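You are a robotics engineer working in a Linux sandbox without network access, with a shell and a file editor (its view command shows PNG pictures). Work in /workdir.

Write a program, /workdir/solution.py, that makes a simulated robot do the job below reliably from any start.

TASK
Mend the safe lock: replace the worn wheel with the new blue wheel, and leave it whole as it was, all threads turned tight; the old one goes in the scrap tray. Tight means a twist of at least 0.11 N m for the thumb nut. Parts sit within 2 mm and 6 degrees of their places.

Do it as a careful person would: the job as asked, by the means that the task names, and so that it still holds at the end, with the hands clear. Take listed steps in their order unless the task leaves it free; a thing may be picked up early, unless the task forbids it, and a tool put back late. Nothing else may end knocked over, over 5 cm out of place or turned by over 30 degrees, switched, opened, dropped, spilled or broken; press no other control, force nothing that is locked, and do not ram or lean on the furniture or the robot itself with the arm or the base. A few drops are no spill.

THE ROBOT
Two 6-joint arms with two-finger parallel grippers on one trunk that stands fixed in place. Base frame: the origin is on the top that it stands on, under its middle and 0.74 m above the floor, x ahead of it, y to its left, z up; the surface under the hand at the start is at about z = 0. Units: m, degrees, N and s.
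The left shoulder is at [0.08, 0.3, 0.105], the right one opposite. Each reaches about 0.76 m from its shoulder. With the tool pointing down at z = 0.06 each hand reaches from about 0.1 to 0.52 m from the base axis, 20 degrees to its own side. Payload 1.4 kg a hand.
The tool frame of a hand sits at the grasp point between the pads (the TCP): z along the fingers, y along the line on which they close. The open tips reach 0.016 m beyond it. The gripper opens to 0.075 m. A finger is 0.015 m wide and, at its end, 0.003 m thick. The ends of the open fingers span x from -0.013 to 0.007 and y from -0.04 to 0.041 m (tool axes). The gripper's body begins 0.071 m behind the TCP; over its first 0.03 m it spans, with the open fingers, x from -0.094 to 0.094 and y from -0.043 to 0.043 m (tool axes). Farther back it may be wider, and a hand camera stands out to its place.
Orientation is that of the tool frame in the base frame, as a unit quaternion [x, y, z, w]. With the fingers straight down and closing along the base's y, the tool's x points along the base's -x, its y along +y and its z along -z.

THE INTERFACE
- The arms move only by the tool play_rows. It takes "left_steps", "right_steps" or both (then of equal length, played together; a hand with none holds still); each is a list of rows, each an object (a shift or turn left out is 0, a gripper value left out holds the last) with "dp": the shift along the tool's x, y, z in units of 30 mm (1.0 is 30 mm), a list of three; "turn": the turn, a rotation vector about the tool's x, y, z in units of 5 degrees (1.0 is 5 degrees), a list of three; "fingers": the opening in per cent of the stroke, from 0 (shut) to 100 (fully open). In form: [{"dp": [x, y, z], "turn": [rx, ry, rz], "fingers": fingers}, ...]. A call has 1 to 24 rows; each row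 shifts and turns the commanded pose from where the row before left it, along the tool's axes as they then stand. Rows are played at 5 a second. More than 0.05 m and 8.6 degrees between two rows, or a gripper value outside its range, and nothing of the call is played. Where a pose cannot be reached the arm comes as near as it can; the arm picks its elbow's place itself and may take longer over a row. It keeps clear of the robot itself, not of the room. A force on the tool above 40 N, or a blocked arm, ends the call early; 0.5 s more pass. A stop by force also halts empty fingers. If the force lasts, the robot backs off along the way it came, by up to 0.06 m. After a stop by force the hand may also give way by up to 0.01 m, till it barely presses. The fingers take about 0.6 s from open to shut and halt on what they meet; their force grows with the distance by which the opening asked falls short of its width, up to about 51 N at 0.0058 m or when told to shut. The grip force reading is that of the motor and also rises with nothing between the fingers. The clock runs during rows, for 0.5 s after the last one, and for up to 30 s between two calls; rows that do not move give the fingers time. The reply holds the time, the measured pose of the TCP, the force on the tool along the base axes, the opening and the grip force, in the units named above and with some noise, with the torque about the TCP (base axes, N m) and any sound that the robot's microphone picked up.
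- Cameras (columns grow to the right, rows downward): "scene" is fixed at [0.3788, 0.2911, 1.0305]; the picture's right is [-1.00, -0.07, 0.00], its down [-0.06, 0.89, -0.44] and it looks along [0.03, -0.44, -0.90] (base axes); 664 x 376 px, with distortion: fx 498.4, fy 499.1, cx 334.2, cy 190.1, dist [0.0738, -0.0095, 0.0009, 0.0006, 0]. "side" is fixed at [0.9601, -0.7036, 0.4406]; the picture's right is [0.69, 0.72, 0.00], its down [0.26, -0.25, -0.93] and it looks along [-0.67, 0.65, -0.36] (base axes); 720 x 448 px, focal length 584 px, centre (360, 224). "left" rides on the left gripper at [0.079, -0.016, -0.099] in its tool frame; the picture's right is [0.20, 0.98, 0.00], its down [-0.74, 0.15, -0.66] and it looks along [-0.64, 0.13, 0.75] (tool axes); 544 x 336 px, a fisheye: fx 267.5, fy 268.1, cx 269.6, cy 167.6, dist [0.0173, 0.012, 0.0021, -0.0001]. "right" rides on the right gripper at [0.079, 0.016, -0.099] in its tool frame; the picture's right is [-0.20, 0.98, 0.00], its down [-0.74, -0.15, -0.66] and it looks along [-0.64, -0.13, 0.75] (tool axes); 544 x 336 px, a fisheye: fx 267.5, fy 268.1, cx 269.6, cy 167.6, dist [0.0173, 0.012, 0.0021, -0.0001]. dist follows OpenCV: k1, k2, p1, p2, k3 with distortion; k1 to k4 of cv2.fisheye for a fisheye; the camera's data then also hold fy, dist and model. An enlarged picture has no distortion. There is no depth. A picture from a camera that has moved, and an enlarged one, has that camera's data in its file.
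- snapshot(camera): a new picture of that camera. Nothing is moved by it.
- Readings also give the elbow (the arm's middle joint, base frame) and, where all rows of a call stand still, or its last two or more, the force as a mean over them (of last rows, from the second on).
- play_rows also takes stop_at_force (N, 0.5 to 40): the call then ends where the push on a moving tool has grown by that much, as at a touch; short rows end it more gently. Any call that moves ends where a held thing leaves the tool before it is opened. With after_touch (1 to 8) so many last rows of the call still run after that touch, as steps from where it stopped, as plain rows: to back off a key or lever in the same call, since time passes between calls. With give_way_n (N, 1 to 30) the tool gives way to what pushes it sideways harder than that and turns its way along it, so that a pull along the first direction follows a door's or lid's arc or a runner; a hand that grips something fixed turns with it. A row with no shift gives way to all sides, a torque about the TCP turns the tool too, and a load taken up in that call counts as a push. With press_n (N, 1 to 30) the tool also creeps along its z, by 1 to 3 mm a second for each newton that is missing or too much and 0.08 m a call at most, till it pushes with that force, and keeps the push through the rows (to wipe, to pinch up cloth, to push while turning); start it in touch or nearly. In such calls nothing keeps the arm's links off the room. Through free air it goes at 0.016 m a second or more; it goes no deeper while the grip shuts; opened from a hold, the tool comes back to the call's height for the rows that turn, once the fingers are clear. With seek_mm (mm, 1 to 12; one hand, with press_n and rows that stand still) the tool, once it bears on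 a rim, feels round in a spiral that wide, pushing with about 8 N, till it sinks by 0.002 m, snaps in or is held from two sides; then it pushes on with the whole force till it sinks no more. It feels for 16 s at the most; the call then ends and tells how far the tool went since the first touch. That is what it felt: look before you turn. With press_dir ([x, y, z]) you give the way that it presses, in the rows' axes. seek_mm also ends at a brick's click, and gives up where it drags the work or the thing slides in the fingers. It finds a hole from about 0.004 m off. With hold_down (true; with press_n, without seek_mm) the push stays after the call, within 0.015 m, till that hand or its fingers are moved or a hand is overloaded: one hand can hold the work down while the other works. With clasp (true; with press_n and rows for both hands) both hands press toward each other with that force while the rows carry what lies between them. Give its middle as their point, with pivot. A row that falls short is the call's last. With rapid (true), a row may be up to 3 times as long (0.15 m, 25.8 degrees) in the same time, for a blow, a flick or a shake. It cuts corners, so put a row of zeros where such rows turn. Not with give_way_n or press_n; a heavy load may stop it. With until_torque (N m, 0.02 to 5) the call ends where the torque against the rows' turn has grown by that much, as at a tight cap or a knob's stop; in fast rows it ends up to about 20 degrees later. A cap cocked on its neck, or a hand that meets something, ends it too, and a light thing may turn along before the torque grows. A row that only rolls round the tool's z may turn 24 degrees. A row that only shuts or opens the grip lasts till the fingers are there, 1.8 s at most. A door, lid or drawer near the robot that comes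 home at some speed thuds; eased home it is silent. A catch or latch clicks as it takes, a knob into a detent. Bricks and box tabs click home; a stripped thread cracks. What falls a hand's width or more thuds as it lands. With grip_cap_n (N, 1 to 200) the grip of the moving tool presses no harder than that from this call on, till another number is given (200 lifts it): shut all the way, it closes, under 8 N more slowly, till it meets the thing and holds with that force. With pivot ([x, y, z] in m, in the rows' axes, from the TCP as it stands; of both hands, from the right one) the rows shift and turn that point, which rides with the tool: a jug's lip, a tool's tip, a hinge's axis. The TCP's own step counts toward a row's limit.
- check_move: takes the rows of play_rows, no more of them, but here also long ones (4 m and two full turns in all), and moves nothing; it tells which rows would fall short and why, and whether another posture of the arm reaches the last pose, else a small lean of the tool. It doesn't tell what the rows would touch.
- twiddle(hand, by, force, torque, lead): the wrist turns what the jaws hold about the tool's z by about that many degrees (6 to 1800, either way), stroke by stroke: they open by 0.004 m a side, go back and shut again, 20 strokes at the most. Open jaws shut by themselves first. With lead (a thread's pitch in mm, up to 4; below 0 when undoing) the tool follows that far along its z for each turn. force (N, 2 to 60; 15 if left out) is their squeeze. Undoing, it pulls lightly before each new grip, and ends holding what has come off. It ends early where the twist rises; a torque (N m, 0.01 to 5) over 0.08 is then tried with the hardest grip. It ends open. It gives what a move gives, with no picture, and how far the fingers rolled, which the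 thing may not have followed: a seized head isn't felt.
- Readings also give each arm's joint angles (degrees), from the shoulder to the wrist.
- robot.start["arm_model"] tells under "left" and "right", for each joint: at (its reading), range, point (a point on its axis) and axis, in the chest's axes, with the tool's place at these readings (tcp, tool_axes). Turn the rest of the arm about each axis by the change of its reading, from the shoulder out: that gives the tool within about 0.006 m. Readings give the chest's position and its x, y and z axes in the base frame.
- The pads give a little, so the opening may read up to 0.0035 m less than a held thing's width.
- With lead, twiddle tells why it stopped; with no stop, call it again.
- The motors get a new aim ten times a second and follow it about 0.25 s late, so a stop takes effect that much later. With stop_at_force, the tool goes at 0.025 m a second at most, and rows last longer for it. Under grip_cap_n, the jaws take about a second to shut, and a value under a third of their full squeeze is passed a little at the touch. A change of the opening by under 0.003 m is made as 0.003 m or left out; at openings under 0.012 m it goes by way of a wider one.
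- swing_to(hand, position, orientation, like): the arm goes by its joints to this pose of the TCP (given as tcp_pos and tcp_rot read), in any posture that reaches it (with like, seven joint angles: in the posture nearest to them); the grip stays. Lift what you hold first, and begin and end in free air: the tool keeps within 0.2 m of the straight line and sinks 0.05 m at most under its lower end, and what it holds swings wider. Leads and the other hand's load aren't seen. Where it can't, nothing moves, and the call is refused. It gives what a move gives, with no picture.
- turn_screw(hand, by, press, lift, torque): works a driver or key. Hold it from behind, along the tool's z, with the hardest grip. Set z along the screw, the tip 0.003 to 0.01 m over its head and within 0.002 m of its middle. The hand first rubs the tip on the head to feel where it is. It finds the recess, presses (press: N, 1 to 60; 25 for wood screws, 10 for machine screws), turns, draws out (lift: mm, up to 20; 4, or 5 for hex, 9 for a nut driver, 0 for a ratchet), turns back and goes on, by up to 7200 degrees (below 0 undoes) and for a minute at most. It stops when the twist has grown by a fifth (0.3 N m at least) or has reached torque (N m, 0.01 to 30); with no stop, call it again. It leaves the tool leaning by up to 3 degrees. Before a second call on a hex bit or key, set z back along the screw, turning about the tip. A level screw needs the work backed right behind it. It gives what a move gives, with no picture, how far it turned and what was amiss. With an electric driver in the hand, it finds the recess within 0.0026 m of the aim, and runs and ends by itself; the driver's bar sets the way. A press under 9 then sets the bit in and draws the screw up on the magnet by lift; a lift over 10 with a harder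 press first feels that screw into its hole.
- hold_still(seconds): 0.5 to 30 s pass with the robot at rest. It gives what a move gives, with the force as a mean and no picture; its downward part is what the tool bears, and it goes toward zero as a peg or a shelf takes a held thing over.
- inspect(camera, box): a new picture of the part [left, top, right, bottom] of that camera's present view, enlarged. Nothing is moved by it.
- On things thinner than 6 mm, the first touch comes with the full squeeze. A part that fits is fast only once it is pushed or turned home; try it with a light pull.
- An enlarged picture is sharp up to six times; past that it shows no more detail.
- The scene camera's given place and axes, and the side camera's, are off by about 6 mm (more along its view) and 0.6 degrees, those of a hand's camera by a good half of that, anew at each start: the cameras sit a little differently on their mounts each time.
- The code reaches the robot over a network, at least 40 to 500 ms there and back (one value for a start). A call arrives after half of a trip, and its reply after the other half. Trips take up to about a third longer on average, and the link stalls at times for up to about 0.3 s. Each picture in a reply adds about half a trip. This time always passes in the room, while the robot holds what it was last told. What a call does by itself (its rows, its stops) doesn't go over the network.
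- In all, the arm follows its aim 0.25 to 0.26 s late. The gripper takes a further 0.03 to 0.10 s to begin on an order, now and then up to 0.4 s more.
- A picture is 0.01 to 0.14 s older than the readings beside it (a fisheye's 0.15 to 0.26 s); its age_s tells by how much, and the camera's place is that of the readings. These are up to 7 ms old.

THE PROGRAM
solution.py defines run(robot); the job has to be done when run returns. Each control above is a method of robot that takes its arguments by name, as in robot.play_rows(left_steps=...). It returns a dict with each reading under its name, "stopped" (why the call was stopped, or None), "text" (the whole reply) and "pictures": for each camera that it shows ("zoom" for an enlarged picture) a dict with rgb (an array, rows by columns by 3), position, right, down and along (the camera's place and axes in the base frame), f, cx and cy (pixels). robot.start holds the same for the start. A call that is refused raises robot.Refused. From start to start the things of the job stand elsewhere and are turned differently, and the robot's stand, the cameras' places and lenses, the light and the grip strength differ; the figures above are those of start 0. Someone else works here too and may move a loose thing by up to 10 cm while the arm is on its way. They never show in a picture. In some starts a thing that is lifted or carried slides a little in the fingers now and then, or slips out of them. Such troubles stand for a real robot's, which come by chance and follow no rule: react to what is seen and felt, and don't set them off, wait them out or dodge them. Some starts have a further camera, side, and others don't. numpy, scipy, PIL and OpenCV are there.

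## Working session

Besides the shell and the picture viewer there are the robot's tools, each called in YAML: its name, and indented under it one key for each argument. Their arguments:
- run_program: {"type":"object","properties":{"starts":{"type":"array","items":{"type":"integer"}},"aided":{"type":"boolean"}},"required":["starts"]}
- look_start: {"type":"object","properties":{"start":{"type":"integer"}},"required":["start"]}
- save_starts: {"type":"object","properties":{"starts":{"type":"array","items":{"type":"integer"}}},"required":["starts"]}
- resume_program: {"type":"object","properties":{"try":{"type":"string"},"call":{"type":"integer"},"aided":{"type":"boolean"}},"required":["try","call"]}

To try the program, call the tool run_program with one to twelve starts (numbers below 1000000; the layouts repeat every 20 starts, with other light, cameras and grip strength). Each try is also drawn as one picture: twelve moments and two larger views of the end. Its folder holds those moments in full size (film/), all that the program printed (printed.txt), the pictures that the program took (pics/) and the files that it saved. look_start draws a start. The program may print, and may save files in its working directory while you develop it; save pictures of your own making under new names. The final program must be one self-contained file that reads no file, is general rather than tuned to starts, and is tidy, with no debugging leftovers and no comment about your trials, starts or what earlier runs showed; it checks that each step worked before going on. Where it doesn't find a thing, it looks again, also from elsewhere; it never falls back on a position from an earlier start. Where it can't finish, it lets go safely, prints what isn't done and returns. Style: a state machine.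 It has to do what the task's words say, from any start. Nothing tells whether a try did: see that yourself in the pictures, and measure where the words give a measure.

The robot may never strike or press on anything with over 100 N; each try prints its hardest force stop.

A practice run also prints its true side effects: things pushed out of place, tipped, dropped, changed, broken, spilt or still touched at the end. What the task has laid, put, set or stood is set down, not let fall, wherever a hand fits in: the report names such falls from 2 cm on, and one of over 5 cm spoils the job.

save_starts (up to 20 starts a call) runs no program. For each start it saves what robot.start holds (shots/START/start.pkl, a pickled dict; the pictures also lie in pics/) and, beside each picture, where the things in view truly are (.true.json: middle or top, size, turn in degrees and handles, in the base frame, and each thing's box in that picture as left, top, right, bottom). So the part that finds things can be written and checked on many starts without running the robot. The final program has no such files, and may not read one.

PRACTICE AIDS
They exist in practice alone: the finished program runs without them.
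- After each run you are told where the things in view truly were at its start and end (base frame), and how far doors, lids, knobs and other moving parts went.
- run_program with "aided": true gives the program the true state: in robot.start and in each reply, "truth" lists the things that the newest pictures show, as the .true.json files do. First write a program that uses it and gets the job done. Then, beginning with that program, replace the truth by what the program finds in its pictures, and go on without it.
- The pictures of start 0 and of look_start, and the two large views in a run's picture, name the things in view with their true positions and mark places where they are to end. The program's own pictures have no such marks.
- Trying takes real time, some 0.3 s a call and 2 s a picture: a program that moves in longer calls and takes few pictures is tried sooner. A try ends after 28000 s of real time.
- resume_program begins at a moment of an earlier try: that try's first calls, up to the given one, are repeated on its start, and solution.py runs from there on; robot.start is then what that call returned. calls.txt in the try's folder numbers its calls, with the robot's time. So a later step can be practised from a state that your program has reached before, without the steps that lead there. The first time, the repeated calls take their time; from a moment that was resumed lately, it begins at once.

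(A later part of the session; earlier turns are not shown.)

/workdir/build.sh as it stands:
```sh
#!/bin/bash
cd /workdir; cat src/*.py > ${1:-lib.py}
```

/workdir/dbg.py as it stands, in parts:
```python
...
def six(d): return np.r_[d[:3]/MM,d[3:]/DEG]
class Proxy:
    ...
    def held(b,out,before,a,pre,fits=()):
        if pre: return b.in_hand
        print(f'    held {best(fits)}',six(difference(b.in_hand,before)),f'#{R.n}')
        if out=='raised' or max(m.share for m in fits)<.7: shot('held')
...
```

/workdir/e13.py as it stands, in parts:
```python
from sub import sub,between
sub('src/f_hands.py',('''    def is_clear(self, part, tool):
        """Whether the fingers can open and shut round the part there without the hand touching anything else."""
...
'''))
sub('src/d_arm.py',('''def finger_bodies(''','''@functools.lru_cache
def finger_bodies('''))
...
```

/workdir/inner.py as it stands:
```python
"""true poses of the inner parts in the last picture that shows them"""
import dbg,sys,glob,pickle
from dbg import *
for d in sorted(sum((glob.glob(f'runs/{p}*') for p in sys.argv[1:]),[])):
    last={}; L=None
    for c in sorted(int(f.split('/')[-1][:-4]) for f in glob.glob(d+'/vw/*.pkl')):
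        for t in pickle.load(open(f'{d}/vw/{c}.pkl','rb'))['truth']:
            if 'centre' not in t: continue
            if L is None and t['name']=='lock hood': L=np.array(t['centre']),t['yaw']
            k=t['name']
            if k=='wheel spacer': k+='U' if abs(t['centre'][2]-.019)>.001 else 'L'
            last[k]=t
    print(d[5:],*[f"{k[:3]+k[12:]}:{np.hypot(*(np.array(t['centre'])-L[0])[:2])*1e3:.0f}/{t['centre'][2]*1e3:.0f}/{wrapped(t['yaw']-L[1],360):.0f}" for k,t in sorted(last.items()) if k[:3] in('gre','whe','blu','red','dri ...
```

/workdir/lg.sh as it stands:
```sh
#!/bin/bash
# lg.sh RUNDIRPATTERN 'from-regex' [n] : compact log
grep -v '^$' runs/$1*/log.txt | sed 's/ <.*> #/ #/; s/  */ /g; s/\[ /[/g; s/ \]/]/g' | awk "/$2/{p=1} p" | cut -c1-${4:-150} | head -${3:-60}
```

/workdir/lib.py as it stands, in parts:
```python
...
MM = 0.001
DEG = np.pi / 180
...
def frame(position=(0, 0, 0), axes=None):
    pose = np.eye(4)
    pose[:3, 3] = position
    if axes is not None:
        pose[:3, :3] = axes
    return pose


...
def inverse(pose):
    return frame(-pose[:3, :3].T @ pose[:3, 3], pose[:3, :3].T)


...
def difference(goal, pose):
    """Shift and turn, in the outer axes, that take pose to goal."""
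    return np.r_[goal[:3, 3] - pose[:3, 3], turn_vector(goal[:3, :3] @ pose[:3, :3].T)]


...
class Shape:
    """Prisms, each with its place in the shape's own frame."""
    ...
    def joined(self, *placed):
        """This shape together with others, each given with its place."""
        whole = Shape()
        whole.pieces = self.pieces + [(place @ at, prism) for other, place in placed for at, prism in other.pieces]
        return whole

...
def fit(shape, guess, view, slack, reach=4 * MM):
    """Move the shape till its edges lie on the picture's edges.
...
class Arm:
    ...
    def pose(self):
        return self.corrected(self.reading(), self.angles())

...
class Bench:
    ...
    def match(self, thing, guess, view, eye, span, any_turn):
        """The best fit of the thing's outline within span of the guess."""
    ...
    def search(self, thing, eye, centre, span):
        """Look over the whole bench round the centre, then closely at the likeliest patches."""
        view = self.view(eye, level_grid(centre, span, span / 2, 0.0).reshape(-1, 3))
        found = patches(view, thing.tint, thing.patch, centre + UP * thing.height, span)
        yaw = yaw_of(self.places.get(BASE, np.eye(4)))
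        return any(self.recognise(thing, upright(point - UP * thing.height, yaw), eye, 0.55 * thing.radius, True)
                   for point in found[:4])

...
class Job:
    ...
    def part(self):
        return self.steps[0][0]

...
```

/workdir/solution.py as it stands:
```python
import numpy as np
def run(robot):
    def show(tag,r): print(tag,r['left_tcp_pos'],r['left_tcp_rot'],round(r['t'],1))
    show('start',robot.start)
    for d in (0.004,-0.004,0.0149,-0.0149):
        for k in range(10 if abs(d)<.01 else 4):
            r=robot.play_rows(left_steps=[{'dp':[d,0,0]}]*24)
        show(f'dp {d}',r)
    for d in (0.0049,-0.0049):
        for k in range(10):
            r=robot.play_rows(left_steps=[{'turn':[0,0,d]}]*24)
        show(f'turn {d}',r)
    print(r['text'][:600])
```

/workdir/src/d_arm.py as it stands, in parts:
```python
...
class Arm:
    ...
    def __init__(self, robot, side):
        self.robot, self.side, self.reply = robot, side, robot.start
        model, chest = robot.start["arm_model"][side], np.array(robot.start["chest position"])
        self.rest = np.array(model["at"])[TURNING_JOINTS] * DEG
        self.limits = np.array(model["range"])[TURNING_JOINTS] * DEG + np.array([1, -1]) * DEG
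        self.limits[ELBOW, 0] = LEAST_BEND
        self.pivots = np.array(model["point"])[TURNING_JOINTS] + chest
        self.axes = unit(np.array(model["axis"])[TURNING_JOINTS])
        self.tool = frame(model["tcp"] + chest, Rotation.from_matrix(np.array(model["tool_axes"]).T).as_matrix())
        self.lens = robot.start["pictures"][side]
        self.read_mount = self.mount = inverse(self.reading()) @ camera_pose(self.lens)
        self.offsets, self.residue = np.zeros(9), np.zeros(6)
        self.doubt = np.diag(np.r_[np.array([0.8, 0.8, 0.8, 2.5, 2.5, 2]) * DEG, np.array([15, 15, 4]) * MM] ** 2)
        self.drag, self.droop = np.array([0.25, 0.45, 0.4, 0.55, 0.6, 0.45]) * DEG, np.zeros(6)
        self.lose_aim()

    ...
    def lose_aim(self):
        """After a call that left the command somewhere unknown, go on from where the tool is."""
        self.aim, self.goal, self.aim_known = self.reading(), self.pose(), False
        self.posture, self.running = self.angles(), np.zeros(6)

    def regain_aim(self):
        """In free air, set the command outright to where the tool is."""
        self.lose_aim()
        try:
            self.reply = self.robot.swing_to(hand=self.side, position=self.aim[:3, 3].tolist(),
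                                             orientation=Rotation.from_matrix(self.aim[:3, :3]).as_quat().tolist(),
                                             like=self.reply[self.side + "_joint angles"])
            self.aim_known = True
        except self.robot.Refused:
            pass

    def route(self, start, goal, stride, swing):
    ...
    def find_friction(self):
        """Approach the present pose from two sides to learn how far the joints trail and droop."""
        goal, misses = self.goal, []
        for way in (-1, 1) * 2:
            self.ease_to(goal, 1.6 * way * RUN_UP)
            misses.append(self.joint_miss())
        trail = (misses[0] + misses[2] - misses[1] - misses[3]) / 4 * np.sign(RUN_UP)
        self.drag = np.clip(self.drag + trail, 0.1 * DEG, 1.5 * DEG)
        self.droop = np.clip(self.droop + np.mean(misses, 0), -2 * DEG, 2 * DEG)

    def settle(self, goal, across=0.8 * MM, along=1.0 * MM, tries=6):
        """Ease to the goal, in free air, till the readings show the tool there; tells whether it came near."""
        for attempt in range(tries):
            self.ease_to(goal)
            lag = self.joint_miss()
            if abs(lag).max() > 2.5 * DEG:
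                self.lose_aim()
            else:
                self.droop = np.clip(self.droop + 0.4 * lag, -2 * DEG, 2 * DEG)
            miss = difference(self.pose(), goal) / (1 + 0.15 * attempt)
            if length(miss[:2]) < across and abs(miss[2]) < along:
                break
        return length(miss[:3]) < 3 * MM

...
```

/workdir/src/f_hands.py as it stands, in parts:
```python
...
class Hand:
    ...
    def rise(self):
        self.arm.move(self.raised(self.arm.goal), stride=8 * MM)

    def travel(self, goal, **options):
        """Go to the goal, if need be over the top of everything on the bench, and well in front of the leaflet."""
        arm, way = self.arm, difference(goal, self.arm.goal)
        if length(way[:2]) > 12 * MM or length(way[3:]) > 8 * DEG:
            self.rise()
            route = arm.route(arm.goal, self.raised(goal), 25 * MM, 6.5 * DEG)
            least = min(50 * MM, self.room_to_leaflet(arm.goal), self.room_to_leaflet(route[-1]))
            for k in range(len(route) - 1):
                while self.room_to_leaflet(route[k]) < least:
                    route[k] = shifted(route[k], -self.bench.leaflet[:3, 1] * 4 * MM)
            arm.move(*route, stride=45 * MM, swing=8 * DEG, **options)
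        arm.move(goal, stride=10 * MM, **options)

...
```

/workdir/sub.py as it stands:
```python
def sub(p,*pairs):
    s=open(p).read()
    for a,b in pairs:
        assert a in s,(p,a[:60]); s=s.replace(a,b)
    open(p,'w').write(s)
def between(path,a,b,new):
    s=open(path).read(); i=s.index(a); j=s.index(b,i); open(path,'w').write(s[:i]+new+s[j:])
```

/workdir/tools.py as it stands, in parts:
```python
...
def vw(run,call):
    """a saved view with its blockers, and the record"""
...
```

```bash
cd /workdir; cp old/wrapper.py solution.py; cp -r src old/src_048; cat > e14.py <<'E'
from sub import sub
sub('src/d_arm.py',
("""        self.drag, self.droop = np.array([0.25, 0.45, 0.4, 0.55, 0.6, 0.45]) * DEG, np.zeros(6)
""","""        self.drag = np.array([0.25, 0.45, 0.4, 0.55, 0.6, 0.45]) * DEG
        self.droop = self.usual_droop = np.zeros(6)
"""),
('''        """In free air, set the command outright to where the tool is."""
        self.lose_aim()
        try:
            self.reply = self.robot.swing_to(hand=self.side, position=self.aim[:3, 3].tolist(),
                                             orientation=Rotation.from_matrix(self.aim[:3, :3]).as_quat().tolist(),
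                                             like=self.reply[self.side + "_joint angles"])
            self.aim_known = True
        except self.robot.Refused:
            pass
''','''        """In free air, set the command outright to where the tool is; reckoned row by row, it drifts."""
        place, rotation, angles = (self.reply[self.side + name] for name in ("_tcp_pos", "_tcp_rot", "_joint angles"))
        try:
            reply = self.robot.swing_to(hand=self.side, position=place, orientation=rotation, like=angles)
        except self.robot.Refused:
            return
        self.lose_aim()
        self.reply, self.aim_known, self.droop = reply, True, self.usual_droop
'''),
("""        self.droop = np.clip(self.droop + np.mean(misses, 0), -2 * DEG, 2 * DEG)
""","""        self.droop = self.usual_droop = np.clip(self.droop + np.mean(misses, 0), -2 * DEG, 2 * DEG)
"""),
("""            if abs(lag).max() > 2.5 * DEG:
                self.lose_aim()
            else:
                self.droop = np.clip(self.droop + 0.4 * lag, -2 * DEG, 2 * DEG)
""","""            if abs(lag).max() > 2.5 * DEG or abs(self.droop + 0.4 * lag - self.usual_droop).max() > 1.5 * DEG:
                self.lose_aim()
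            else:
                self.droop = self.droop + 0.4 * lag
"""))
sub('src/f_hands.py',
("""            self.rise()
            route = arm.route""","""            self.rise()
            arm.regain_aim()
            route = arm.route"""))
E
python3 e14.py && ./build.sh
rm -f v/m.png; python3 - <<'E'
import dbg,tools,cv2,numpy as np,os
print(sorted(int(f[:-4]) for f in os.listdir('runs/048_start203/vw') if 330<int(f[:-4])<390))
ims=[]
for c in (346,362,374):
    v,rec=tools.vw('048_start203',c); im=v.image.astype(np.uint8)[...,::-1]; print(c,rec['state'],im.shape)
    ims.append(cv2.resize(im,(500,500)))
cv2.imwrite('v/m.png',np.hstack(ims))
E
```

```text
[334, 340, 345, 346, 353, 354, 361, 362, 369, 374, 383, 384, 388]
346 pick (544, 544, 3)
362 find_part (544, 544, 3)
374 pick (544, 544, 3)
```

View /workdir/v/m.png

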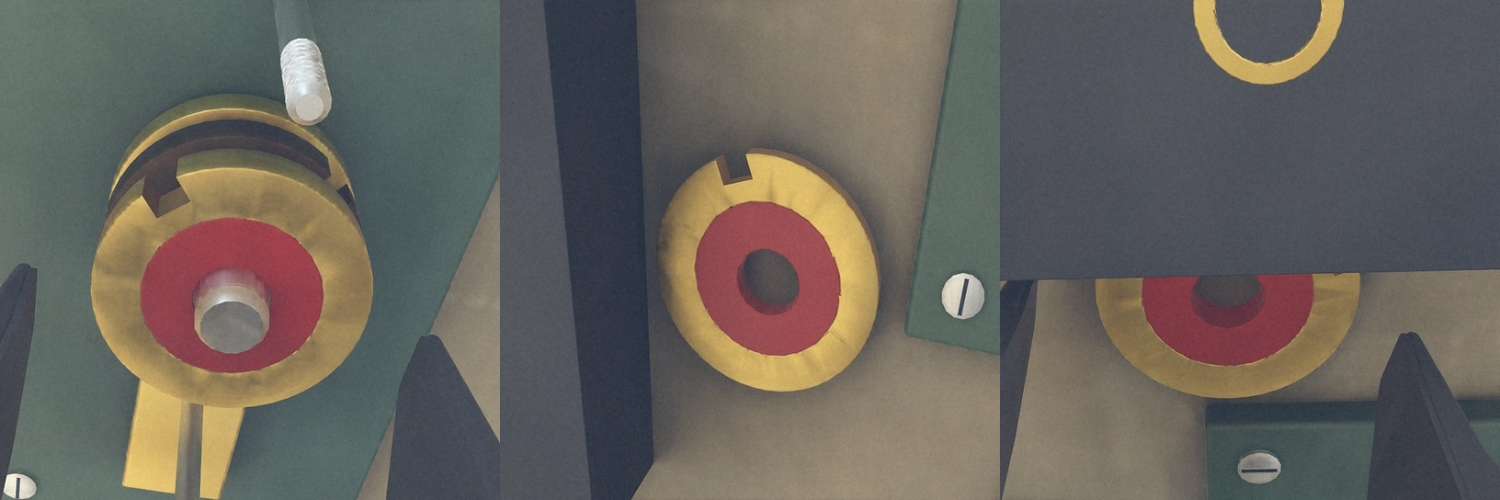

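run_program:
  starts: [226,235,240,221,223,227,229,232]
  aided: true

```text
start 226: the program ran to its end; ended at 1558 s after 1083 calls; force stops 0; side effects: none; picture: runs/050_start226/film.png
truly, at the start (base frame, m): blue wheel middle [0.1, -0.05, 0.016], turned 0.0 degrees; lock hood middle [0.32, 0.0, 0.03], turned 0.0 degrees; thumb nut middle [0.278, 0.0, 0.058], turned 0.0 degrees; thumb nut middle [0.362, 0.0, 0.058], turned 0.0 degrees; scrap top [0.62, -0.03, 0.004], turned 0.0 degrees; leaflet middle [0.433, 0.202, 0.133], turned 14.0 degrees; scrap tray middle [0.62, -0.03, 0.015], turned 0.0 degrees
truly, at the end (base frame, m): blue wheel middle [0.32, 0.0, 0.025], turned 0.0 degrees; lock hood middle [0.32, -0.001, 0.03], turned 0.0 degrees; thumb nut middle [0.278, 0.0, 0.058], turned 49.0 degrees; thumb nut middle [0.362, 0.0, 0.058], turned 48.0 degrees; worn wheel middle [0.606, -0.038, 0.008], turned 26.0 degrees; scrap top [0.62, -0.03, 0.004], turned 0.0 degrees; leaflet middle [0.433, 0.202, 0.133], turned 14.0 degrees
TROUBLE: the drive cam lay elsewhere than expected (call 356)
TROUBLE: the arm ended 16 mm from its aim: stopped in row 7 (right hand): the held thing left the tool; the commanded pose is now 
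TROUBLE: the red wheel lay elsewhere than expected (call 562)
TROUBLE: the arm ended 36 mm from its aim: it could not follow (call 577)
TROUBLE: the arm ended 36 mm from its aim: it could not follow (call 579)
TROUBLE: the red wheel has to be taken anew (call 606)
END t 1557.6 calls 1082

start 235: the program ran to its end; ended at 1545 s after 948 calls; force stops 0; side effects: none; picture: runs/050_start235/film.png
truly, at the start (base frame, m): blue wheel middle [0.53, 0.389, 0.016], turned -135.0 degrees; lock hood middle [0.41, 0.198, 0.03], turned -135.0 degrees; thumb nut middle [0.44, 0.228, 0.058], turned -135.0 degrees; thumb nut middle [0.38, 0.168, 0.058], turned -135.0 degrees; scrap top [0.177, 0.007, 0.004], turned -135.0 degrees; relocker box middle [0.311, -0.41, 0.035], turned -135.0 degrees; leaflet middle [0.626, 0.041, 0.133], turned -155.0 degrees; scrap tray middle [0.177, 0.007, 0.015], turned -135.0 degrees
truly, at the end (base frame, m): blue wheel middle [0.41, 0.198, 0.025], turned -137.0 degrees; lock hood middle [0.41, 0.199, 0.03], turned -135.0 degrees; thumb nut middle [0.44, 0.228, 0.058], turned -78.0 degrees; thumb nut middle [0.38, 0.168, 0.058], turned -44.0 degrees; worn wheel middle [0.169, 0.025, 0.008], turned 112.0 degrees; scrap top [0.177, 0.007, 0.004], turned -135.0 degrees; relocker box middle [0.311, -0.41, 0.035], turned -135.0 degrees; scrap tray middle [0.177, 0.007, 0.015], turned -135.0 degrees; leaflet middle [0.626, 0.041, 0.133], turned -155.0 degrees
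END t 1545.0 calls 947

start 240: the program ran to its end; ended at 1471 s after 958 calls; force stops 0; side effects: none; picture: runs/050_start240/film.png
truly, at the start (base frame, m): blue wheel middle [0.15, -0.1, 0.016], turned 0.0 degrees; lock hood middle [0.37, -0.05, 0.03], turned 0.0 degrees; thumb nut middle [0.328, -0.05, 0.058], turned 0.0 degrees; thumb nut middle [0.412, -0.05, 0.058], turned 0.0 degrees; scrap top [0.67, -0.08, 0.004], turned 0.0 degrees; leaflet middle [0.374, 0.134, 0.133], turned -8.0 degrees; scrap tray middle [0.67, -0.08, 0.015], turned 0.0 degrees
truly, at the end (base frame, m): blue wheel middle [0.37, -0.05, 0.025], turned -1.0 degrees; lock hood middle [0.37, -0.051, 0.03], turned 0.0 degrees; thumb nut middle [0.328, -0.05, 0.058], turned 49.0 degrees; thumb nut middle [0.412, -0.05, 0.058], turned 49.0 degrees; worn wheel middle [0.657, -0.087, 0.008], turned 19.0 degrees; scrap top [0.67, -0.08, 0.004], turned 0.0 degrees; leaflet middle [0.374, 0.134, 0.133], turned -8.0 degrees
END t 1470.7 calls 957

start 221: the program ran to its end; ended at 1467 s after 1014 calls; force stops 0; side effects: none; picture: runs/050_start221/film.png
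truly, at the start (base frame, m): blue wheel middle [0.25, 0.3, 0.016], turned -90.0 degrees; lock hood middle [0.3, 0.08, 0.03], turned -90.0 degrees; thumb nut middle [0.3, 0.122, 0.058], turned -90.0 degrees; thumb nut middle [0.3, 0.038, 0.058], turned -90.0 degrees; scrap top [0.27, -0.22, 0.004], turned -90.0 degrees; scrap tray middle [0.27, -0.22, 0.015], turned -90.0 degrees; leaflet middle [0.554, -0.043, 0.133], turned -80.0 degrees; relocker box middle [0.66, -0.42, 0.035], turned -90.0 degrees; dial ring box middle [0.66, 0.56, 0.055], turned -89.0 degrees
truly, at the end (base frame, m): blue wheel middle [0.3, 0.08, 0.025], turned -89.0 degrees; lock hood middle [0.3, 0.08, 0.03], turned -90.0 degrees; thumb nut middle [0.3, 0.122, 0.058], turned -37.0 degrees; thumb nut middle [0.3, 0.038, 0.058], turned 137.0 degrees; worn wheel middle [0.262, -0.203, 0.008], turned -68.0 degrees; scrap top [0.27, -0.22, 0.004], turned -90.0 degrees; scrap tray middle [0.27, -0.22, 0.015], turned -90.0 degrees; leaflet middle [0.554, -0.043, 0.133], turned -80.0 degrees; relocker box middle [0.66, -0.42, 0.035], turned -90.0 degrees
TROUBLE: the arm ended 9 mm from its aim: stopped in row 2 (left hand): the held thing left the tool; the commanded pose is now th
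TROUBLE: the bolt-side thumb nut lay elsewhere than expected (call 275)
TROUBLE: the arm ended 20 mm from its aim: stopped in row 7 (left hand): the held thing left the tool; the commanded pose is now t
TROUBLE: the arm ended 12 mm from its aim: stopped in row 9 (left hand): the held thing left the tool; the commanded pose is now t
TROUBLE: the hood lay elsewhere than expected (call 627)
END t 1466.9 calls 1013

start 223: the program ran to its end; ended at 1583 s after 925 calls; force stops 0; side effects: none; picture: runs/050_start223/film.png
truly, at the start (base frame, m): blue wheel middle [0.25, 0.3, 0.016], turned -90.0 degrees; lock hood middle [0.3, 0.08, 0.03], turned -90.0 degrees; thumb nut middle [0.3, 0.122, 0.058], turned -90.0 degrees; thumb nut middle [0.3, 0.038, 0.058], turned -90.0 degrees; scrap top [0.27, -0.22, 0.004], turned -90.0 degrees; scrap tray middle [0.27, -0.22, 0.015], turned -90.0 degrees; leaflet middle [0.581, 0.097, 0.133], turned -89.0 degrees; relocker box middle [0.66, -0.42, 0.035], turned -90.0 degrees; dial ring box middle [0.66, 0.56, 0.055], turned -89.0 degrees
truly, at the end (base frame, m): blue wheel middle [0.3, 0.08, 0.025], turned -90.0 degrees; lock hood middle [0.3, 0.08, 0.03], turned -90.0 degrees; thumb nut middle [0.3, 0.122, 0.058], turned -42.0 degrees; thumb nut middle [0.3, 0.038, 0.058], turned -41.0 degrees; worn wheel middle [0.264, -0.204, 0.008], turned -68.0 degrees; scrap top [0.27, -0.22, 0.004], turned -90.0 degrees; scrap tray middle [0.27, -0.22, 0.015], turned -90.0 degrees; relocker box middle [0.66, -0.42, 0.035], turned -90.0 degrees; leaflet middle [0.581, 0.097, 0.133], turned -89.0 degrees
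TROUBLE: the hood lay elsewhere than expected (call 554)
END t 1582.2 calls 924

start 227: the program ran to its end; ended at 1636 s after 1080 calls; force stops 0; side effects: none; picture: runs/050_start227/film.png
truly, at the start (base frame, m): blue wheel middle [0.25, 0.3, 0.016], turned -90.0 degrees; lock hood middle [0.3, 0.08, 0.03], turned -90.0 degrees; thumb nut middle [0.3, 0.122, 0.058], turned -90.0 degrees; thumb nut middle [0.3, 0.038, 0.058], turned -90.0 degrees; scrap top [0.27, -0.22, 0.004], turned -90.0 degrees; scrap tray middle [0.27, -0.22, 0.015], turned -90.0 degrees; leaflet middle [0.568, 0.126, 0.133], turned -74.0 degrees; relocker box middle [0.66, -0.42, 0.035], turned -90.0 degrees; dial ring box middle [0.66, 0.56, 0.055], turned -89.0 degrees
truly, at the end (base frame, m): blue wheel middle [0.3, 0.08, 0.025], turned -90.0 degrees; lock hood middle [0.3, 0.079, 0.03], turned -90.0 degrees; thumb nut middle [0.3, 0.122, 0.058], turned -42.0 degrees; thumb nut middle [0.3, 0.038, 0.058], turned -41.0 degrees; worn wheel middle [0.262, -0.206, 0.008], turned -67.0 degrees; scrap top [0.27, -0.22, 0.004], turned -90.0 degrees; scrap tray middle [0.27, -0.22, 0.015], turned -90.0 degrees; leaflet middle [0.568, 0.126, 0.133], turned -74.0 degrees; relocker box middle [0.66, -0.42, 0.035], turned -90.0 degrees
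TROUBLE: the hood does not sit in the fingers as it should (call 339)
TROUBLE: the hood does not sit in the fingers as it should (call 347)
TROUBLE: the hood does not sit in the fingers as it should (call 357)
TROUBLE: the hood does not sit in the fingers as it should (call 365)
TROUBLE: the arm ended 24 mm from its aim: stopped in row 5 (left hand): the held thing left the tool; the commanded pose is now t
TROUBLE: the hood lay elsewhere than expected (call 380)
END t 1635.6 calls 1079

start 229: the program ran to its end; ended at 1394 s after 916 calls; force stops 0; side effects: none; picture: runs/050_start229/film.png
truly, at the start (base frame, m): blue wheel middle [0.25, 0.3, 0.016], turned -90.0 degrees; lock hood middle [0.3, 0.08, 0.03], turned -90.0 degrees; thumb nut middle [0.3, 0.122, 0.058], turned -90.0 degrees; thumb nut middle [0.3, 0.038, 0.058], turned -90.0 degrees; scrap top [0.27, -0.22, 0.004], turned -90.0 degrees; scrap tray middle [0.27, -0.22, 0.015], turned -90.0 degrees; relocker box middle [0.66, -0.42, 0.035], turned -90.0 degrees; leaflet middle [0.626, 0.044, 0.133], turned -93.0 degrees; dial ring box middle [0.66, 0.56, 0.055], turned -89.0 degrees
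truly, at the end (base frame, m): blue wheel middle [0.3, 0.08, 0.025], turned -90.0 degrees; lock hood middle [0.3, 0.08, 0.03], turned -90.0 degrees; thumb nut middle [0.3, 0.122, 0.058], turned -44.0 degrees; thumb nut middle [0.3, 0.038, 0.058], turned -44.0 degrees; worn wheel middle [0.259, -0.204, 0.008], turned -68.0 degrees; scrap top [0.27, -0.22, 0.004], turned -90.0 degrees; scrap tray middle [0.27, -0.22, 0.015], turned -90.0 degrees; relocker box middle [0.66, -0.42, 0.035], turned -90.0 degrees; leaflet middle [0.626, 0.044, 0.133], turned -93.0 degrees
END t 1394.0 calls 915

start 232: the program ran to its end; ended at 1408 s after 922 calls; force stops 0; side effects: none; picture: runs/050_start232/film.png
truly, at the start (base frame, m): blue wheel middle [0.25, 0.3, 0.016], turned -90.0 degrees; lock hood middle [0.3, 0.08, 0.03], turned -90.0 degrees; thumb nut middle [0.3, 0.122, 0.058], turned -90.0 degrees; thumb nut middle [0.3, 0.038, 0.058], turned -90.0 degrees; scrap top [0.27, -0.22, 0.004], turned -90.0 degrees; scrap tray middle [0.27, -0.22, 0.015], turned -90.0 degrees; leaflet middle [0.573, 0.1, 0.133], turned -71.0 degrees; relocker box middle [0.66, -0.42, 0.035], turned -90.0 degrees; dial ring box middle [0.66, 0.56, 0.055], turned -89.0 degrees
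truly, at the end (base frame, m): blue wheel middle [0.3, 0.08, 0.025], turned -89.0 degrees; lock hood middle [0.3, 0.081, 0.03], turned -90.0 degrees; thumb nut middle [0.3, 0.122, 0.058], turned -1.0 degrees; thumb nut middle [0.3, 0.038, 0.058], turned -1.0 degrees; worn wheel middle [0.264, -0.202, 0.008], turned -67.0 degrees; scrap top [0.27, -0.22, 0.004], turned -90.0 degrees; scrap tray middle [0.27, -0.22, 0.015], turned -90.0 degrees; leaflet middle [0.573, 0.1, 0.133], turned -71.0 degrees; relocker box middle [0.66, -0.42, 0.035], turned -90.0 degrees
TROUBLE: the spacer does not sit in the fingers as it should (call 465)
END t 1408.2 calls 921
```

```bash
cd /workdir; python3 st.py 050 2>&1 | cut -c1-220; python3 inner.py 050 2>&1 | cut -c1-220; grep -c UNSETTLED runs/050*/log.txt; grep -h TROUBLE runs/050*/log.txt | cut -c1-60 | sed 's/[0-9]\+/N/g' | sort | uniq -c
```

```text
050_start221 high  1 1 1 0 1-2 0 0 0 2 1 1 0 | pecks 2 1 1 1 1 1 1 | tight 0.17 0.16 0.16 0.13 | low 0
050_start223 high  1 1 1 0 0 0 0 0 0 1 0 0 | pecks 1 1 1 1 1 1 1 | tight 0.22 0.22 0.18 0.17 | low held:0.70/49 1
050_start226 high  1 1 0 0 1 1 1 0 1 1 4 1 0 1 0 0 | pecks 1 1 0 1 1 1 1 3 | tight 0.16 0.17 0.12 0.18 | low held:0.64/68 held:0.58/57 held:0.66/45 held:0.67/71 4
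050_start227 high  0 0 1 1 0 1 2 1 1 1 2 1 2 | pecks 2 1 1 1 1 1 1 | tight 0.23 0.21 0.25 0.23 | low held:0.28/43 held:0.34/53 held:0.33/54 held:0.36/55 held:0.33/54 held:0.35/54 held:0.33/54 10
050_start229 high  1-1 1 0 1 0 1 0 0 1 0 0 | pecks 2 1 1 1 1 1 1 | tight 0.17 0.18 0.14 0.15 | low 0
050_start232 high  0 0 1 0 0 1 0 1 2 1 0 1 | pecks 2 1 1 1 1 1 1 | tight 0.24 0.20 0.20 0.21 | low held:0.61/43 held:0.47/33 held:0.62/62 3
050_start235 high  1 0 0 0 0 2 1 1 0 1 0 0 | pecks 1 1 1 1 1 1 1 | tight 0.11 0.21 0.18 0.17 | low 0
050_start240 high  0-1 1 0 2 0 0 2 0 1 0 2 | pecks 1 1 1 1 1 1 2 | tight 0.18 0.18 0.18 0.18 | low held:0.58/40 1
050_start221 blu:0/25/1 dri:1/44/0 gre:0/14/0 loc:0/30/0 red:0/37/0 wheL:0/19/0 wheU:0/31/0
050_start223 blu:0/25/0 dri:1/44/0 gre:0/14/0 loc:0/30/0 red:0/36/0 wheL:0/19/0 wheU:0/31/-1
050_start226 blu:0/25/0 dri:0/44/0 gre:0/14/0 loc:1/30/0 red:0/37/80 wheL:1/19/0 wheU:0/31/0
050_start227 blu:0/25/0 dri:0/44/0 gre:0/14/0 loc:1/30/0 red:0/37/0 wheL:0/19/0 wheU:0/31/0
050_start229 blu:0/25/0 dri:0/44/0 gre:0/14/0 loc:0/30/0 red:0/37/0 wheL:0/19/0 wheU:1/31/0
050_start232 blu:0/25/1 dri:0/44/1 gre:0/14/0 loc:1/30/0 red:0/37/0 wheL:0/19/0 wheU:0/31/1
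050_start235 blu:0/25/-2 dri:0/44/0 gre:0/14/0 loc:1/30/0 red:0/37/0 wheL:0/19/0 wheU:0/31/-1
050_start240 blu:0/25/-1 dri:0/44/0 gre:0/14/0 loc:1/30/0 red:0/37/0 wheL:0/19/0 wheU:0/31/0
runs/050_start221/log.txt:2
runs/050_start223/log.txt:0
runs/050_start226/log.txt:0
runs/050_start227/log.txt:1
runs/050_start229/log.txt:0
runs/050_start232/log.txt:0
runs/050_start235/log.txt:1
runs/050_start240/log.txt:0
      2 N.N N.N N.N N.N N.N N.N N.N N.N N.N N.N N.N N.N 
      2 TROUBLE: the arm ended N mm from its aim: it could not foll
      5 TROUBLE: the arm ended N mm from its aim: stopped in row N 
      2 TROUBLE: the arm ended N mm from its aim: stopped in row N (
      1 TROUBLE: the bolt-side thumb nut lay elsewhere than expected
      2 TROUBLE: the drive cam lay elsewhere than expected (call N
      8 TROUBLE: the hood does not sit in the fingers as it should (
      3 TROUBLE: the hood lay elsewhere than expected (call N)
      1 TROUBLE: the red wheel has to be taken anew (call N)
      1 TROUBLE: the red wheel lay elsewhere than expected (call N
      1 TROUBLE: the spacer does not sit in the fingers as it should
```

```bash
cd /workdir; cat > t60.py <<'E'
import glob,re,sys
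for f in sorted(glob.glob('runs/0[3-9]*/log.txt')):
    L=open(f).read().split('\n')
    for i,l in enumerate(L):
        if 'held thing left' in l and l.startswith(('TROUBLE')) or ('TROUBLE' in l and 'held thing left' in l):
            st=next((x for x in L[i::-1] if x.startswith('[')),'')
            grip=next((x for x in L[i::-1] if x.startswith('    grip')),'')
            seen=next((x for x in L[i:i+60] if ' True ' in x and 'see' in x),'')
            row=re.search(r'row (\d+)',l)
            t=re.findall(r'<(.*?)>',seen)
            print(f[5:-8],re.sub(r'\] .*',']',st)[:26],'row',row and row[1],re.sub(' +',' ',(re.search(r'tips (\[.*?\])',grip) or ['',''])[1]),'->',re.sub(' +',' ',' '.join(t))[:110])
E
python3 t60.py
```

```text
030_start46 [pick blue wheel] row 7 [110.6 -44.4 15.5] -> blue w [100. -49. 16.] y0.0 t0
030_start56 [lay_aside outer thumb nut row 5  -> thumb [285. 309. 7.] y179.0 t180 thumb [380. 168. 58.] y-135.0 t0
035_start12 [pick red wheel] row 7 [152.4 116.7 1.7] -> red wh [158. 127. 4.] y-90.0 t0
035_start60 [run_down outer thumb nut] row 12 [ 324.7 -154.1 4.6] -> 
035_start60 [run_down outer thumb nut] row 13 [ 324.7 -154.1 4.6] -> 
035_start60 [run_down outer thumb nut] row 8 [ 324.7 -154.1 4.6] -> 
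035_start60 [run_down outer thumb nut] row 10 [ 324.7 -154.1 4.6] -> 
035_start60 [run_down outer thumb nut] row 13 [ 324.7 -154.1 4.6] -> 
035_start60 [run_down outer thumb nut] row 10 [ 324.7 -154.1 4.6] -> 
035_start60 [run_down outer thumb nut] row 13 [ 324.7 -154.1 4.6] -> 
035_start60 [run_down outer thumb nut] row 12 [ 324.7 -154.1 4.6] -> 
035_start60 [run_down outer thumb nut] row 11 [ 324.7 -154.1 4.6] -> 
035_start60 [run_down outer thumb nut] row 11 [ 324.7 -154.1 4.6] -> 
035_start60 [run_down outer thumb nut] row 13 [ 324.7 -154.1 4.6] -> 
040_start55 [run_down outer thumb nut] row 12 [357.3 265.4 4.2] -> thumb [440. 228. 58.] y-68.0 t0 thumb [320. 229. 7.] y-56.0 t0
040_start80 [pick worn wheel] row 6 [369.4 -53. 22.4] -> worn w [370. -50. 25.] y2.0 t0
040_start80 [pick drive cam] row 8 [233.2 -51.8 4.4] -> drive [237. -51. 4.] y11.0 t0
040_start86 [run_down outer thumb nut] row 11 [194.8 -72.8 5.5] -> thumb [278. 0. 58.] y64.0 t0 thumb [ 313. -111. 7.] y82.0 t0
040_start86 [run_down bolt-side thumb  row 13 [ 308.2 -110.1 2.4] -> thumb [278. 0. 58.] y64.0 t0 thumb [362. 0. 58.] y53.0 t0
044_start101 [pick worn wheel] row 5 [293. 78.6 22.6] -> worn w [300. 80. 25.] y-90.0 t0
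044_start102 [pick blue wheel] row 6 [247.5 299.3 13. ] -> blue w [261. 298. 17.] y-97.0 t26
044_start102 [pick bolt-side thumb nut] row 5 [183.1 58.6 5. ] -> thumb [300. 122. 58.] y-24.0 t0 thumb [189. 63. 7.] y-11.0 t0
044_start103 [pick red wheel] row 8 [311.1 -44.9 7.7] -> red wh [306. -62. 4.] y-89.0 t0
044_start104 [run_down outer thumb nut] row 9 [213.9 144.4 5.1] -> thumb [300. 122. 58.] y18.0 t0 thumb [189. 62. 7.] y-6.0 t0
044_start115 [run_down outer thumb nut] row 8 [355.4 256.4 4.7] -> thumb [440. 228. 58.] y-68.0 t0 thumb [385. 295. 7.] y-57.0 t0
044_start120 [pick hood] row 10 [ 462. -186.2 18.7] -> lock h [ 456. -176. 22.] y-6.0 t0
044_start120 [tighten outer thumb nut] row 3 [333.5 -54.2 57. ] -> thumb [328. -50. 58.] y108.0 t0 thumb [ 371. -136. 7.] y-60.0 t0
044_start60 [insert blue wheel] row 6 [ 151.2 -102.1 13.8] -> blue w [220. -65. 10.] y5.0 t16
044_start60 [pick red wheel] row 11 [ 341.6 -210.1 0. ] -> red wh [ 343. -203. 4.] y-63.0 t0
044_start60 [pick drive cam] row 6 [239.2 -56.5 2.6] -> drive [239. -59. 4.] y3.0 t0
044_start60 [run_down outer thumb nut] row 13 [ 323.8 -152.3 4. ] -> thumb [328. -50. 58.] y107.0 t0 thumb [ 371. -135. 7.] y-59.0 t0
048_start203 [lay_aside red wheel] row 6 [302.4 84.9 34.7] -> red wh [223. -10. 4.] y-28.0 t180
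048_start205 [lay_aside drive cam] row 6 [296.9 71.7 41.2] -> drive [285. 215. 4.] y-86.0 t0
048_start205 [pick outer thumb nut] row 10 [209.1 132.4 5.7] -> thumb [213. 80. 7.] y-61.0 t180 thumb [190. 88. 7.] y-1.0 t0
048_start208 [run_down bolt-side thumb  row 13 [186.5 87.5 4.9] -> thumb [300. 122. 58.] y-26.0 t0 thumb [300. 38. 58.] y-40.0 t0
048_start215 [run_down outer thumb nut] row 8 [359.6 265.7 3.4] -> thumb [440. 228. 58.] y-69.0 t0 thumb [385. 293. 7.] y-58.0 t0
048_start215 [run_down bolt-side thumb  row 11 [395.1 296.6 5.2] -> thumb [440. 228. 58.] y-69.0 t0 thumb [380. 168. 58.] y-88.0 t0
048_start220 [pick hood] row 10 [370.6 -49.4 28.6] -> lock h [371. -50. 30.] y0.0 t0
048_start236 [pick red wheel] row 6 [404.3 196.2 34. ] -> red wh [480. 173. 8.] y-36.0 t169
050_start221 [loosen bolt-side thumb nu row 2  -> thumb [214. 141. 7.] y-8.0 t0 thumb [300. 38. 63.] y0.0 t0
050_start221 [loosen bolt-side thumb nu row 7  -> thumb [214. 141. 7.] y-8.0 t0 thumb [185. 62. 7.] y167.0 t0
050_start221 [pick hood] row 9 [175. -46.3 24. ] -> lock h [172. -37. 22.] y-99.0 t0
050_start226 [lay_aside drive cam] row 6 [314.9 4.4 42.5] -> drive [ 247. -135. 4.] y1.0 t0
050_start226 [lay_aside drive cam] row 1 [ 242.4 -131.2 1. ] -> drive [ 259. -163. 4.] y32.0 t180
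050_start226 [insert red wheel] row 7 [ 236. -136.3 0.7] -> red wh [306. -94. 10.] y-4.0 t164
050_start226 [run_down outer thumb nut] row 10 [ 274.8 -107.7 4. ] -> thumb [278. 0. 58.] y103.0 t0 thumb [244. -85. 7.] y80.0 t0
050_start227 [lay_aside hood] row 5 [303.3 82. 28.1] -> lock h [ 67. -113. 22.] y-73.0 t0
050_start235 [run_down bolt-side thumb  row 13 [383.1 286.7 2.8] -> thumb [440. 228. 58.] y-58.0 t0 thumb [380. 168. 58.] y-43.0 t0
```

```bash
cd /workdir; ./lg.sh 050_start226 'approach red wheel' 48 190
```

```text
[approach red wheel] t=549 call=385 cpu=27
[pick red wheel] t=549 call=385 cpu=27
 lock 0.86/453 [-0.3 -0.3 0.1 -0. -0.1 0.1] #391
 see red wheel Arm True 0.92/138 n0.0 [315.5 4.4 32.5] y0.4 t0 d [0.1 -0.1 -0.4] #392
 grip 44.9 tips [314.9 5.2 35.] h 1 tilt 0 F [0.3, -0.2, -0.8]
 held 0.87/136 n0.0 [1.1 -0.2 -0.7 0.2 0. -0.] #400
[lay_aside red wheel] t=571 call=400 cpu=28
 held 0.94/147 n0.0 [-0.1 -0. 0.1 -0. -0. -0.] #406
 lower [9.7 6.] short -1.7 at [236.4 -136.6 -1.7] F [-0.2, -0.1, 7.4]
 see red wheel Arm True 0.97/169 n0.5 [236.2 -136.2 -0.1] y1.2 t0 d [-0.1 -0.1 0.9] #412
red wheel: laid aside
[approach spacer] t=585 call=412 cpu=30
[pick spacer] t=585 call=412 cpu=30
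 lock 0.81/419 [0.2 0.2 -0.3 -0. 0. -0.] #418
 see spacer Arm True 0.98/58 [315.4 4.4 28.6] y0.4 t0 d [-0. -0.1 -0.3] #419
 grip 24.6 tips [314.8 5.6 29.8] h 1 tilt 0 F [0.5, 1.0, -0.3]
 held 0.74/50x11 [0.7 -0.1 -0.3 0.1 -0.2 0.] #426
[lay_aside spacer] t=603 call=426 cpu=30
 held 0.72/49x11 [-0. 0. -0. -0.1 -0.1 -0.] #432
 lower [8.6 6.] short -0.9 at [191.9 -95.9 -0.9] F [-0.1, -1.0, 8.3]
 see spacer Arm True 0.99/97 [192. -96.3 -0.3] y0.6 t0 d [0.3 -0.1 -0.] #438
spacer: laid aside
[approach worn wheel] t=616 call=438 cpu=31
[pick worn wheel] t=616 call=438 cpu=31
 lock 0.80/392x7 [0.5 -0.2 0.2 0.1 0.1 -0.1] #444
 see worn whee Arm True 0.88/118 n0.5 [315.8 4.8 21.1] y0.9 t0 d [0.4 0.3 -0.5] #445
 grip 44.9 tips [315.7 4.4 23.2] h 1 tilt 0 F [-0.6, -0.9, 0.1]
 held 0.75/116x11 n0.0 [0. -0.2 -0.1 0. 0. 0.] #452
[scrap worn wheel] t=636 call=452 cpu=34
 see scrap tra Arm True 0.86/137x6 [622.5 -25.3 2.] y0.1 t0 d [3.8 -1. 2.] #457
 lower [8. 3.] short -3.5 at [601.8 -34.9 17.] F [-0.1, -0.1, 0.4]
 lower [8. 3.] short 7.5 at [602.4 -34.6 16.7] F [0.5, 0.8, 3.2]
 see worn whee Arm True 0.95/166 n-1.0 [604.8 -33. 5.8] y25.0 t0 d [2.9 1.6 1.2] #465
worn wheel: put in the scrap tray
[approach blue wheel] t=654 call=465 cpu=35
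 see blue whee Arm True 0.96/167 n0.0 [95.2 -44.4 13.] y0.4 t0 d [2.7 3.3 1.] #475
[pick blue wheel] t=662 call=475 cpu=36
 see blue whee Arm True 0.97/169 n0.0 [95.8 -44.1 13.] y0.4 t0 d [0.5 0.3 -0.] #479
 grip 44.9 tips [95.3 -44.3 14.6] h 1 tilt 0 F [-0.6, 0.8, -0.2]
 held 0.93/143 n0.0 [0.4 -0.2 0.3 -0.2 0.3 0.] #485
[insert blue wheel] t=675 call=485 cpu=37
 lock 0.85/293 [-0.8 0.3 -0.3 -0. -0. 0.] held-seat [-1. 0.7 34.8 -0.2 -0.1 0.1] #491
 held 0.83/128 n0.0 [0. 0.1 -0.1 -0.2 -0.2 -0.] #492
 lower drift [0. 0. 0.] [5.9 7.] short -6.8 at [315.7 4.6 41.2] F [0.3, 0.3, 0.8]
 lower [19.6 4.] short -1.1 at [315.7 4.5 20.5] F [0.2, 0.8, 4.1]
[check_seat blue wheel] t=696 call=501 cpu=38
 lock 0.83/414 [0.1 0.2 0.2 -0.2 -0.1 0.] #503
 see blue whee Arm True 0.75/100 n0.0 [316. 4.3 20.7] y0.3 t0 d [0.6 -0.1 -0.9] #504
```

```bash
cd /workdir; ./lg.sh 050_start227 'pick hood' 34 170; ls runs/050_start227/bad*; rm -f v/m.png; python3 - <<'E'
import cv2,glob,numpy as np
fs=sorted(glob.glob('runs/050_start227/bad_*held.jpg'))[:3]
cv2.imwrite('v/m.png',np.hstack([cv2.resize(cv2.imread(f),(480,480)) for f in fs]))
E
```

```text
[pick hood] t=447 call=289 cpu=14
 lock 0.86/323 [-0.5 -0.8 0.1 -0.2 -0.3 0.] #295
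 see hood Arm True 0.93/166 [303.7 82.4 7.9] y-89.8 t0 d [0.1 0. -0.1] #296
 grip 57.6 tips [303.3 82. 28.1] h -90 tilt 0 F [-1.3, -0.3, -0.3]
 held 0.28/43x11 [0. 0. 0. 0. 0. 0.] #303
TROUBLE: the hood does not sit in the fingers as it should (call 303)
[recover hood] t=472 call=303 cpu=15
[lay_aside hood] t=474 call=305 cpu=15
 held 0.34/53x11 [0. 0. 0. 0. 0. 0.] #311
TROUBLE: the hood does not sit in the fingers as it should (call 311)
[recover hood] t=480 call=311 cpu=15
[lay_aside hood] t=484 call=313 cpu=15
 held 0.33/54x11 [0. 0. 0. 0. 0. 0.] #321
TROUBLE: the hood does not sit in the fingers as it should (call 321)
[recover hood] t=491 call=321 cpu=16
[lay_aside hood] t=495 call=323 cpu=16
 held 0.36/55x11 [0. 0. 0. 0. 0. 0.] #329
TROUBLE: the hood does not sit in the fingers as it should (call 329)
[recover hood] t=501 call=329 cpu=16
[lay_aside hood] t=505 call=331 cpu=16
 held 0.33/54x11 [0. 0. 0. 0. 0. 0.] #339
TROUBLE: the hood does not sit in the fingers as it should (call 339)
[recover hood] t=511 call=339 cpu=17
[lay_aside hood] t=515 call=341 cpu=17
 held 0.35/54x11 [0. 0. 0. 0. 0. 0.] #347
TROUBLE: the hood does not sit in the fingers as it should (call 347)
[recover hood] t=522 call=347 cpu=17
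[lay_aside hood] t=526 call=349 cpu=17
 held 0.33/54x11 [0. 0. 0. 0. 0. 0.] #357
TROUBLE: the hood does not sit in the fingers as it should (call 357)
[recover hood] t=532 call=357 cpu=18
[lay_aside hood] t=536 call=359 cpu=18
 held 0.36/55x11 [0. 0. 0. 0. 0. 0.] #365
TROUBLE: the hood does not sit in the fingers as it should (call 365)
runs/050_start227/bad_303_held.jpg
runs/050_start227/bad_311_held.jpg
runs/050_start227/bad_321_held.jpg
runs/050_start227/bad_329_held.jpg
runs/050_start227/bad_339_held.jpg
runs/050_start227/bad_347_held.jpg
runs/050_start227/bad_357_held.jpg
runs/050_start227/bad_365_held.jpg
runs/050_start227/bad_493_held.jpg
```

View /workdir/v/m.png

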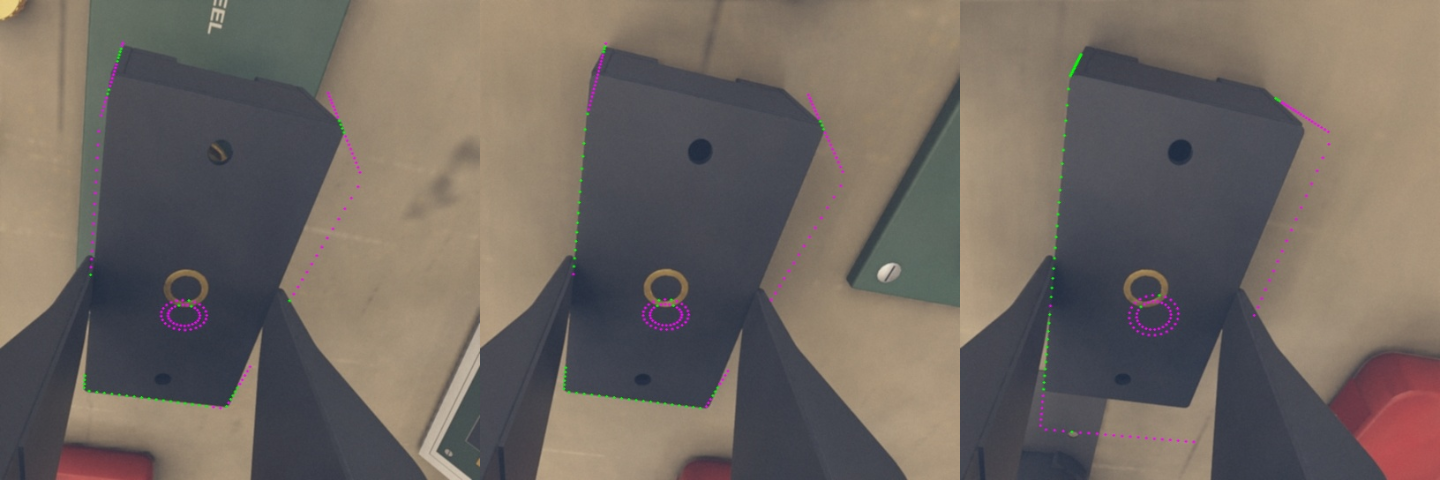

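```bash
cd /workdir; cat > t61.py <<'E'
import dbg,tools,sys,itertools,numpy as np,re,glob,time
from lib import *
for run,call in (('050_start227',303),('050_start227',339),('050_start232',465)):
    v,r=tools.vw(run,call); part=r['held']; tool=v.pose@inverse(r['mount']); shape=Shape().joined((part.shape,r['in_hand']))
    out=[]; t=time.time()
    for x,z in itertools.product((-8,-4,0,4,8),range(-3,22,3)):
        m=fit(shape,tool@frame((x*MM,0,z*MM)),v,(4,1,4,.7,6,.5),4*MM); out.append((m.count,round(m.share,2),x,z,dbg.six(difference(inverse(tool)@m.pose@r['in_hand'],r['in_hand']))))
    print(run,call,part.name,round(time.time()-t,2))
    for o in sorted(out,key=lambda o:-o[0])[:4]: print('  ',*o)
for f in sorted(glob.glob('runs/0[4-9]*/log.txt')):
    st=''
    for l in open(f):
        if l.startswith('['): st=l.split(']')[0]
        m=re.match(r'\s+held (\S+) .*?\[(.*?)\] #(\d+)',l)
        if m:
            d=np.array(m[2].split(),float)
            if abs(d[:3]).max()>3.5 or abs(d[3:]).max()>4: print(f[5:-8],st[:24],m[1],d,m[3])
E
python3 t61.py
```

```text
050_start227 303 hood 1.71
   154 0.99 -4 15 [ 1.9 -1.1 20.4  1.5  0.   0.1]
   154 0.99 -4 18 [ 1.9 -1.1 20.4  1.5  0.   0.1]
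   154 0.99 -4 21 [ 1.8 -1.1 20.4  1.5  0.   0.1]
   154 0.99 0 12 [ 1.9 -1.1 20.4  1.5  0.   0.1]
050_start227 339 hood 1.86
   154 0.99 -4 18 [ 1.5 -0.5 20.3  0.7 -0.5  0.1]
   154 0.99 -4 21 [ 1.5 -0.5 20.3  0.7 -0.5  0.1]
   154 0.99 0 12 [ 1.5 -0.5 20.3  0.7 -0.5  0.1]
   154 0.99 0 15 [ 1.5 -0.5 20.3  0.7 -0.5  0.1]
050_start232 465 spacer 1.62
   30 0.43 -8 3 [-1.5  0.  -0.1 -0.1 -0.1 -0. ]
   30 0.43 -8 6 [-1.7  0.1  0.2 -0.1 -0.4 -0. ]
   30 0.43 -4 0 [-1.1 -0.1 -0.7 -0.   0.8  0. ]
   30 0.43 -4 3 [-1.4  0.  -0.3 -0.1  0.1 -0. ]
040_start106 [pick spacer 0.59/42x11 [-3.1 -1.   3.3 -0.2  5.1  0. ] 473
040_start106 [insert spacer 0.84/58 [ 4.3  1.  -4.5  0.2 -4.7 -0. ] 479
044_start102 [insert hood 0.96/136 [-0.7 -0.1  3.7  0.3 -1.4  0.1] 657
044_start105 [loosen outer thumb nut 0.98/93 [ 1.3  0.   3.7 -0.6 -0.1  0. ] 165
044_start105 [pick spacer 0.61/43x11 [-2.6  0.9  3.7 -0.1  5.   0. ] 489
044_start105 [insert spacer 0.82/60 [ 4.2 -0.9 -4.2 -0.3 -4.9  0. ] 496
044_start120 [pick hood 0.94/137 [-0.6 -0.1  4.3 -0.1 -2.3 -0.2] 290
044_start120 [lay_aside spacer 0.76/54x11 [-4.2 -0.8  4.  -0.4  5.7 -0. ] 368
044_start126 [loosen bolt-side thumb  1.00/95 [ 2.2  0.  -3.6  0.2  2.3 -0. ] 266
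048_start206 [pick spacer 0.62/45x11 [-4.7 -1.   4.5 -0.1  5.1 -0. ] 685
048_start206 [insert spacer 0.76/54x11 [ 5.2  0.9 -5.2 -0.  -4.4 -0. ] 691
048_start208 [lay_aside bolt-side thu 1.00/96x11 [0.7 0.  8.2 0.  0.7 0. ] 273
050_start226 [lay_aside hood 0.97/139 [-1.3  0.   5.6 -0.1 -2.1 -0.1] 301
050_start227 [lay_aside spacer 0.62/45x11 [-2.7  0.8  2.4  0.2  7.1  0. ] 493
```

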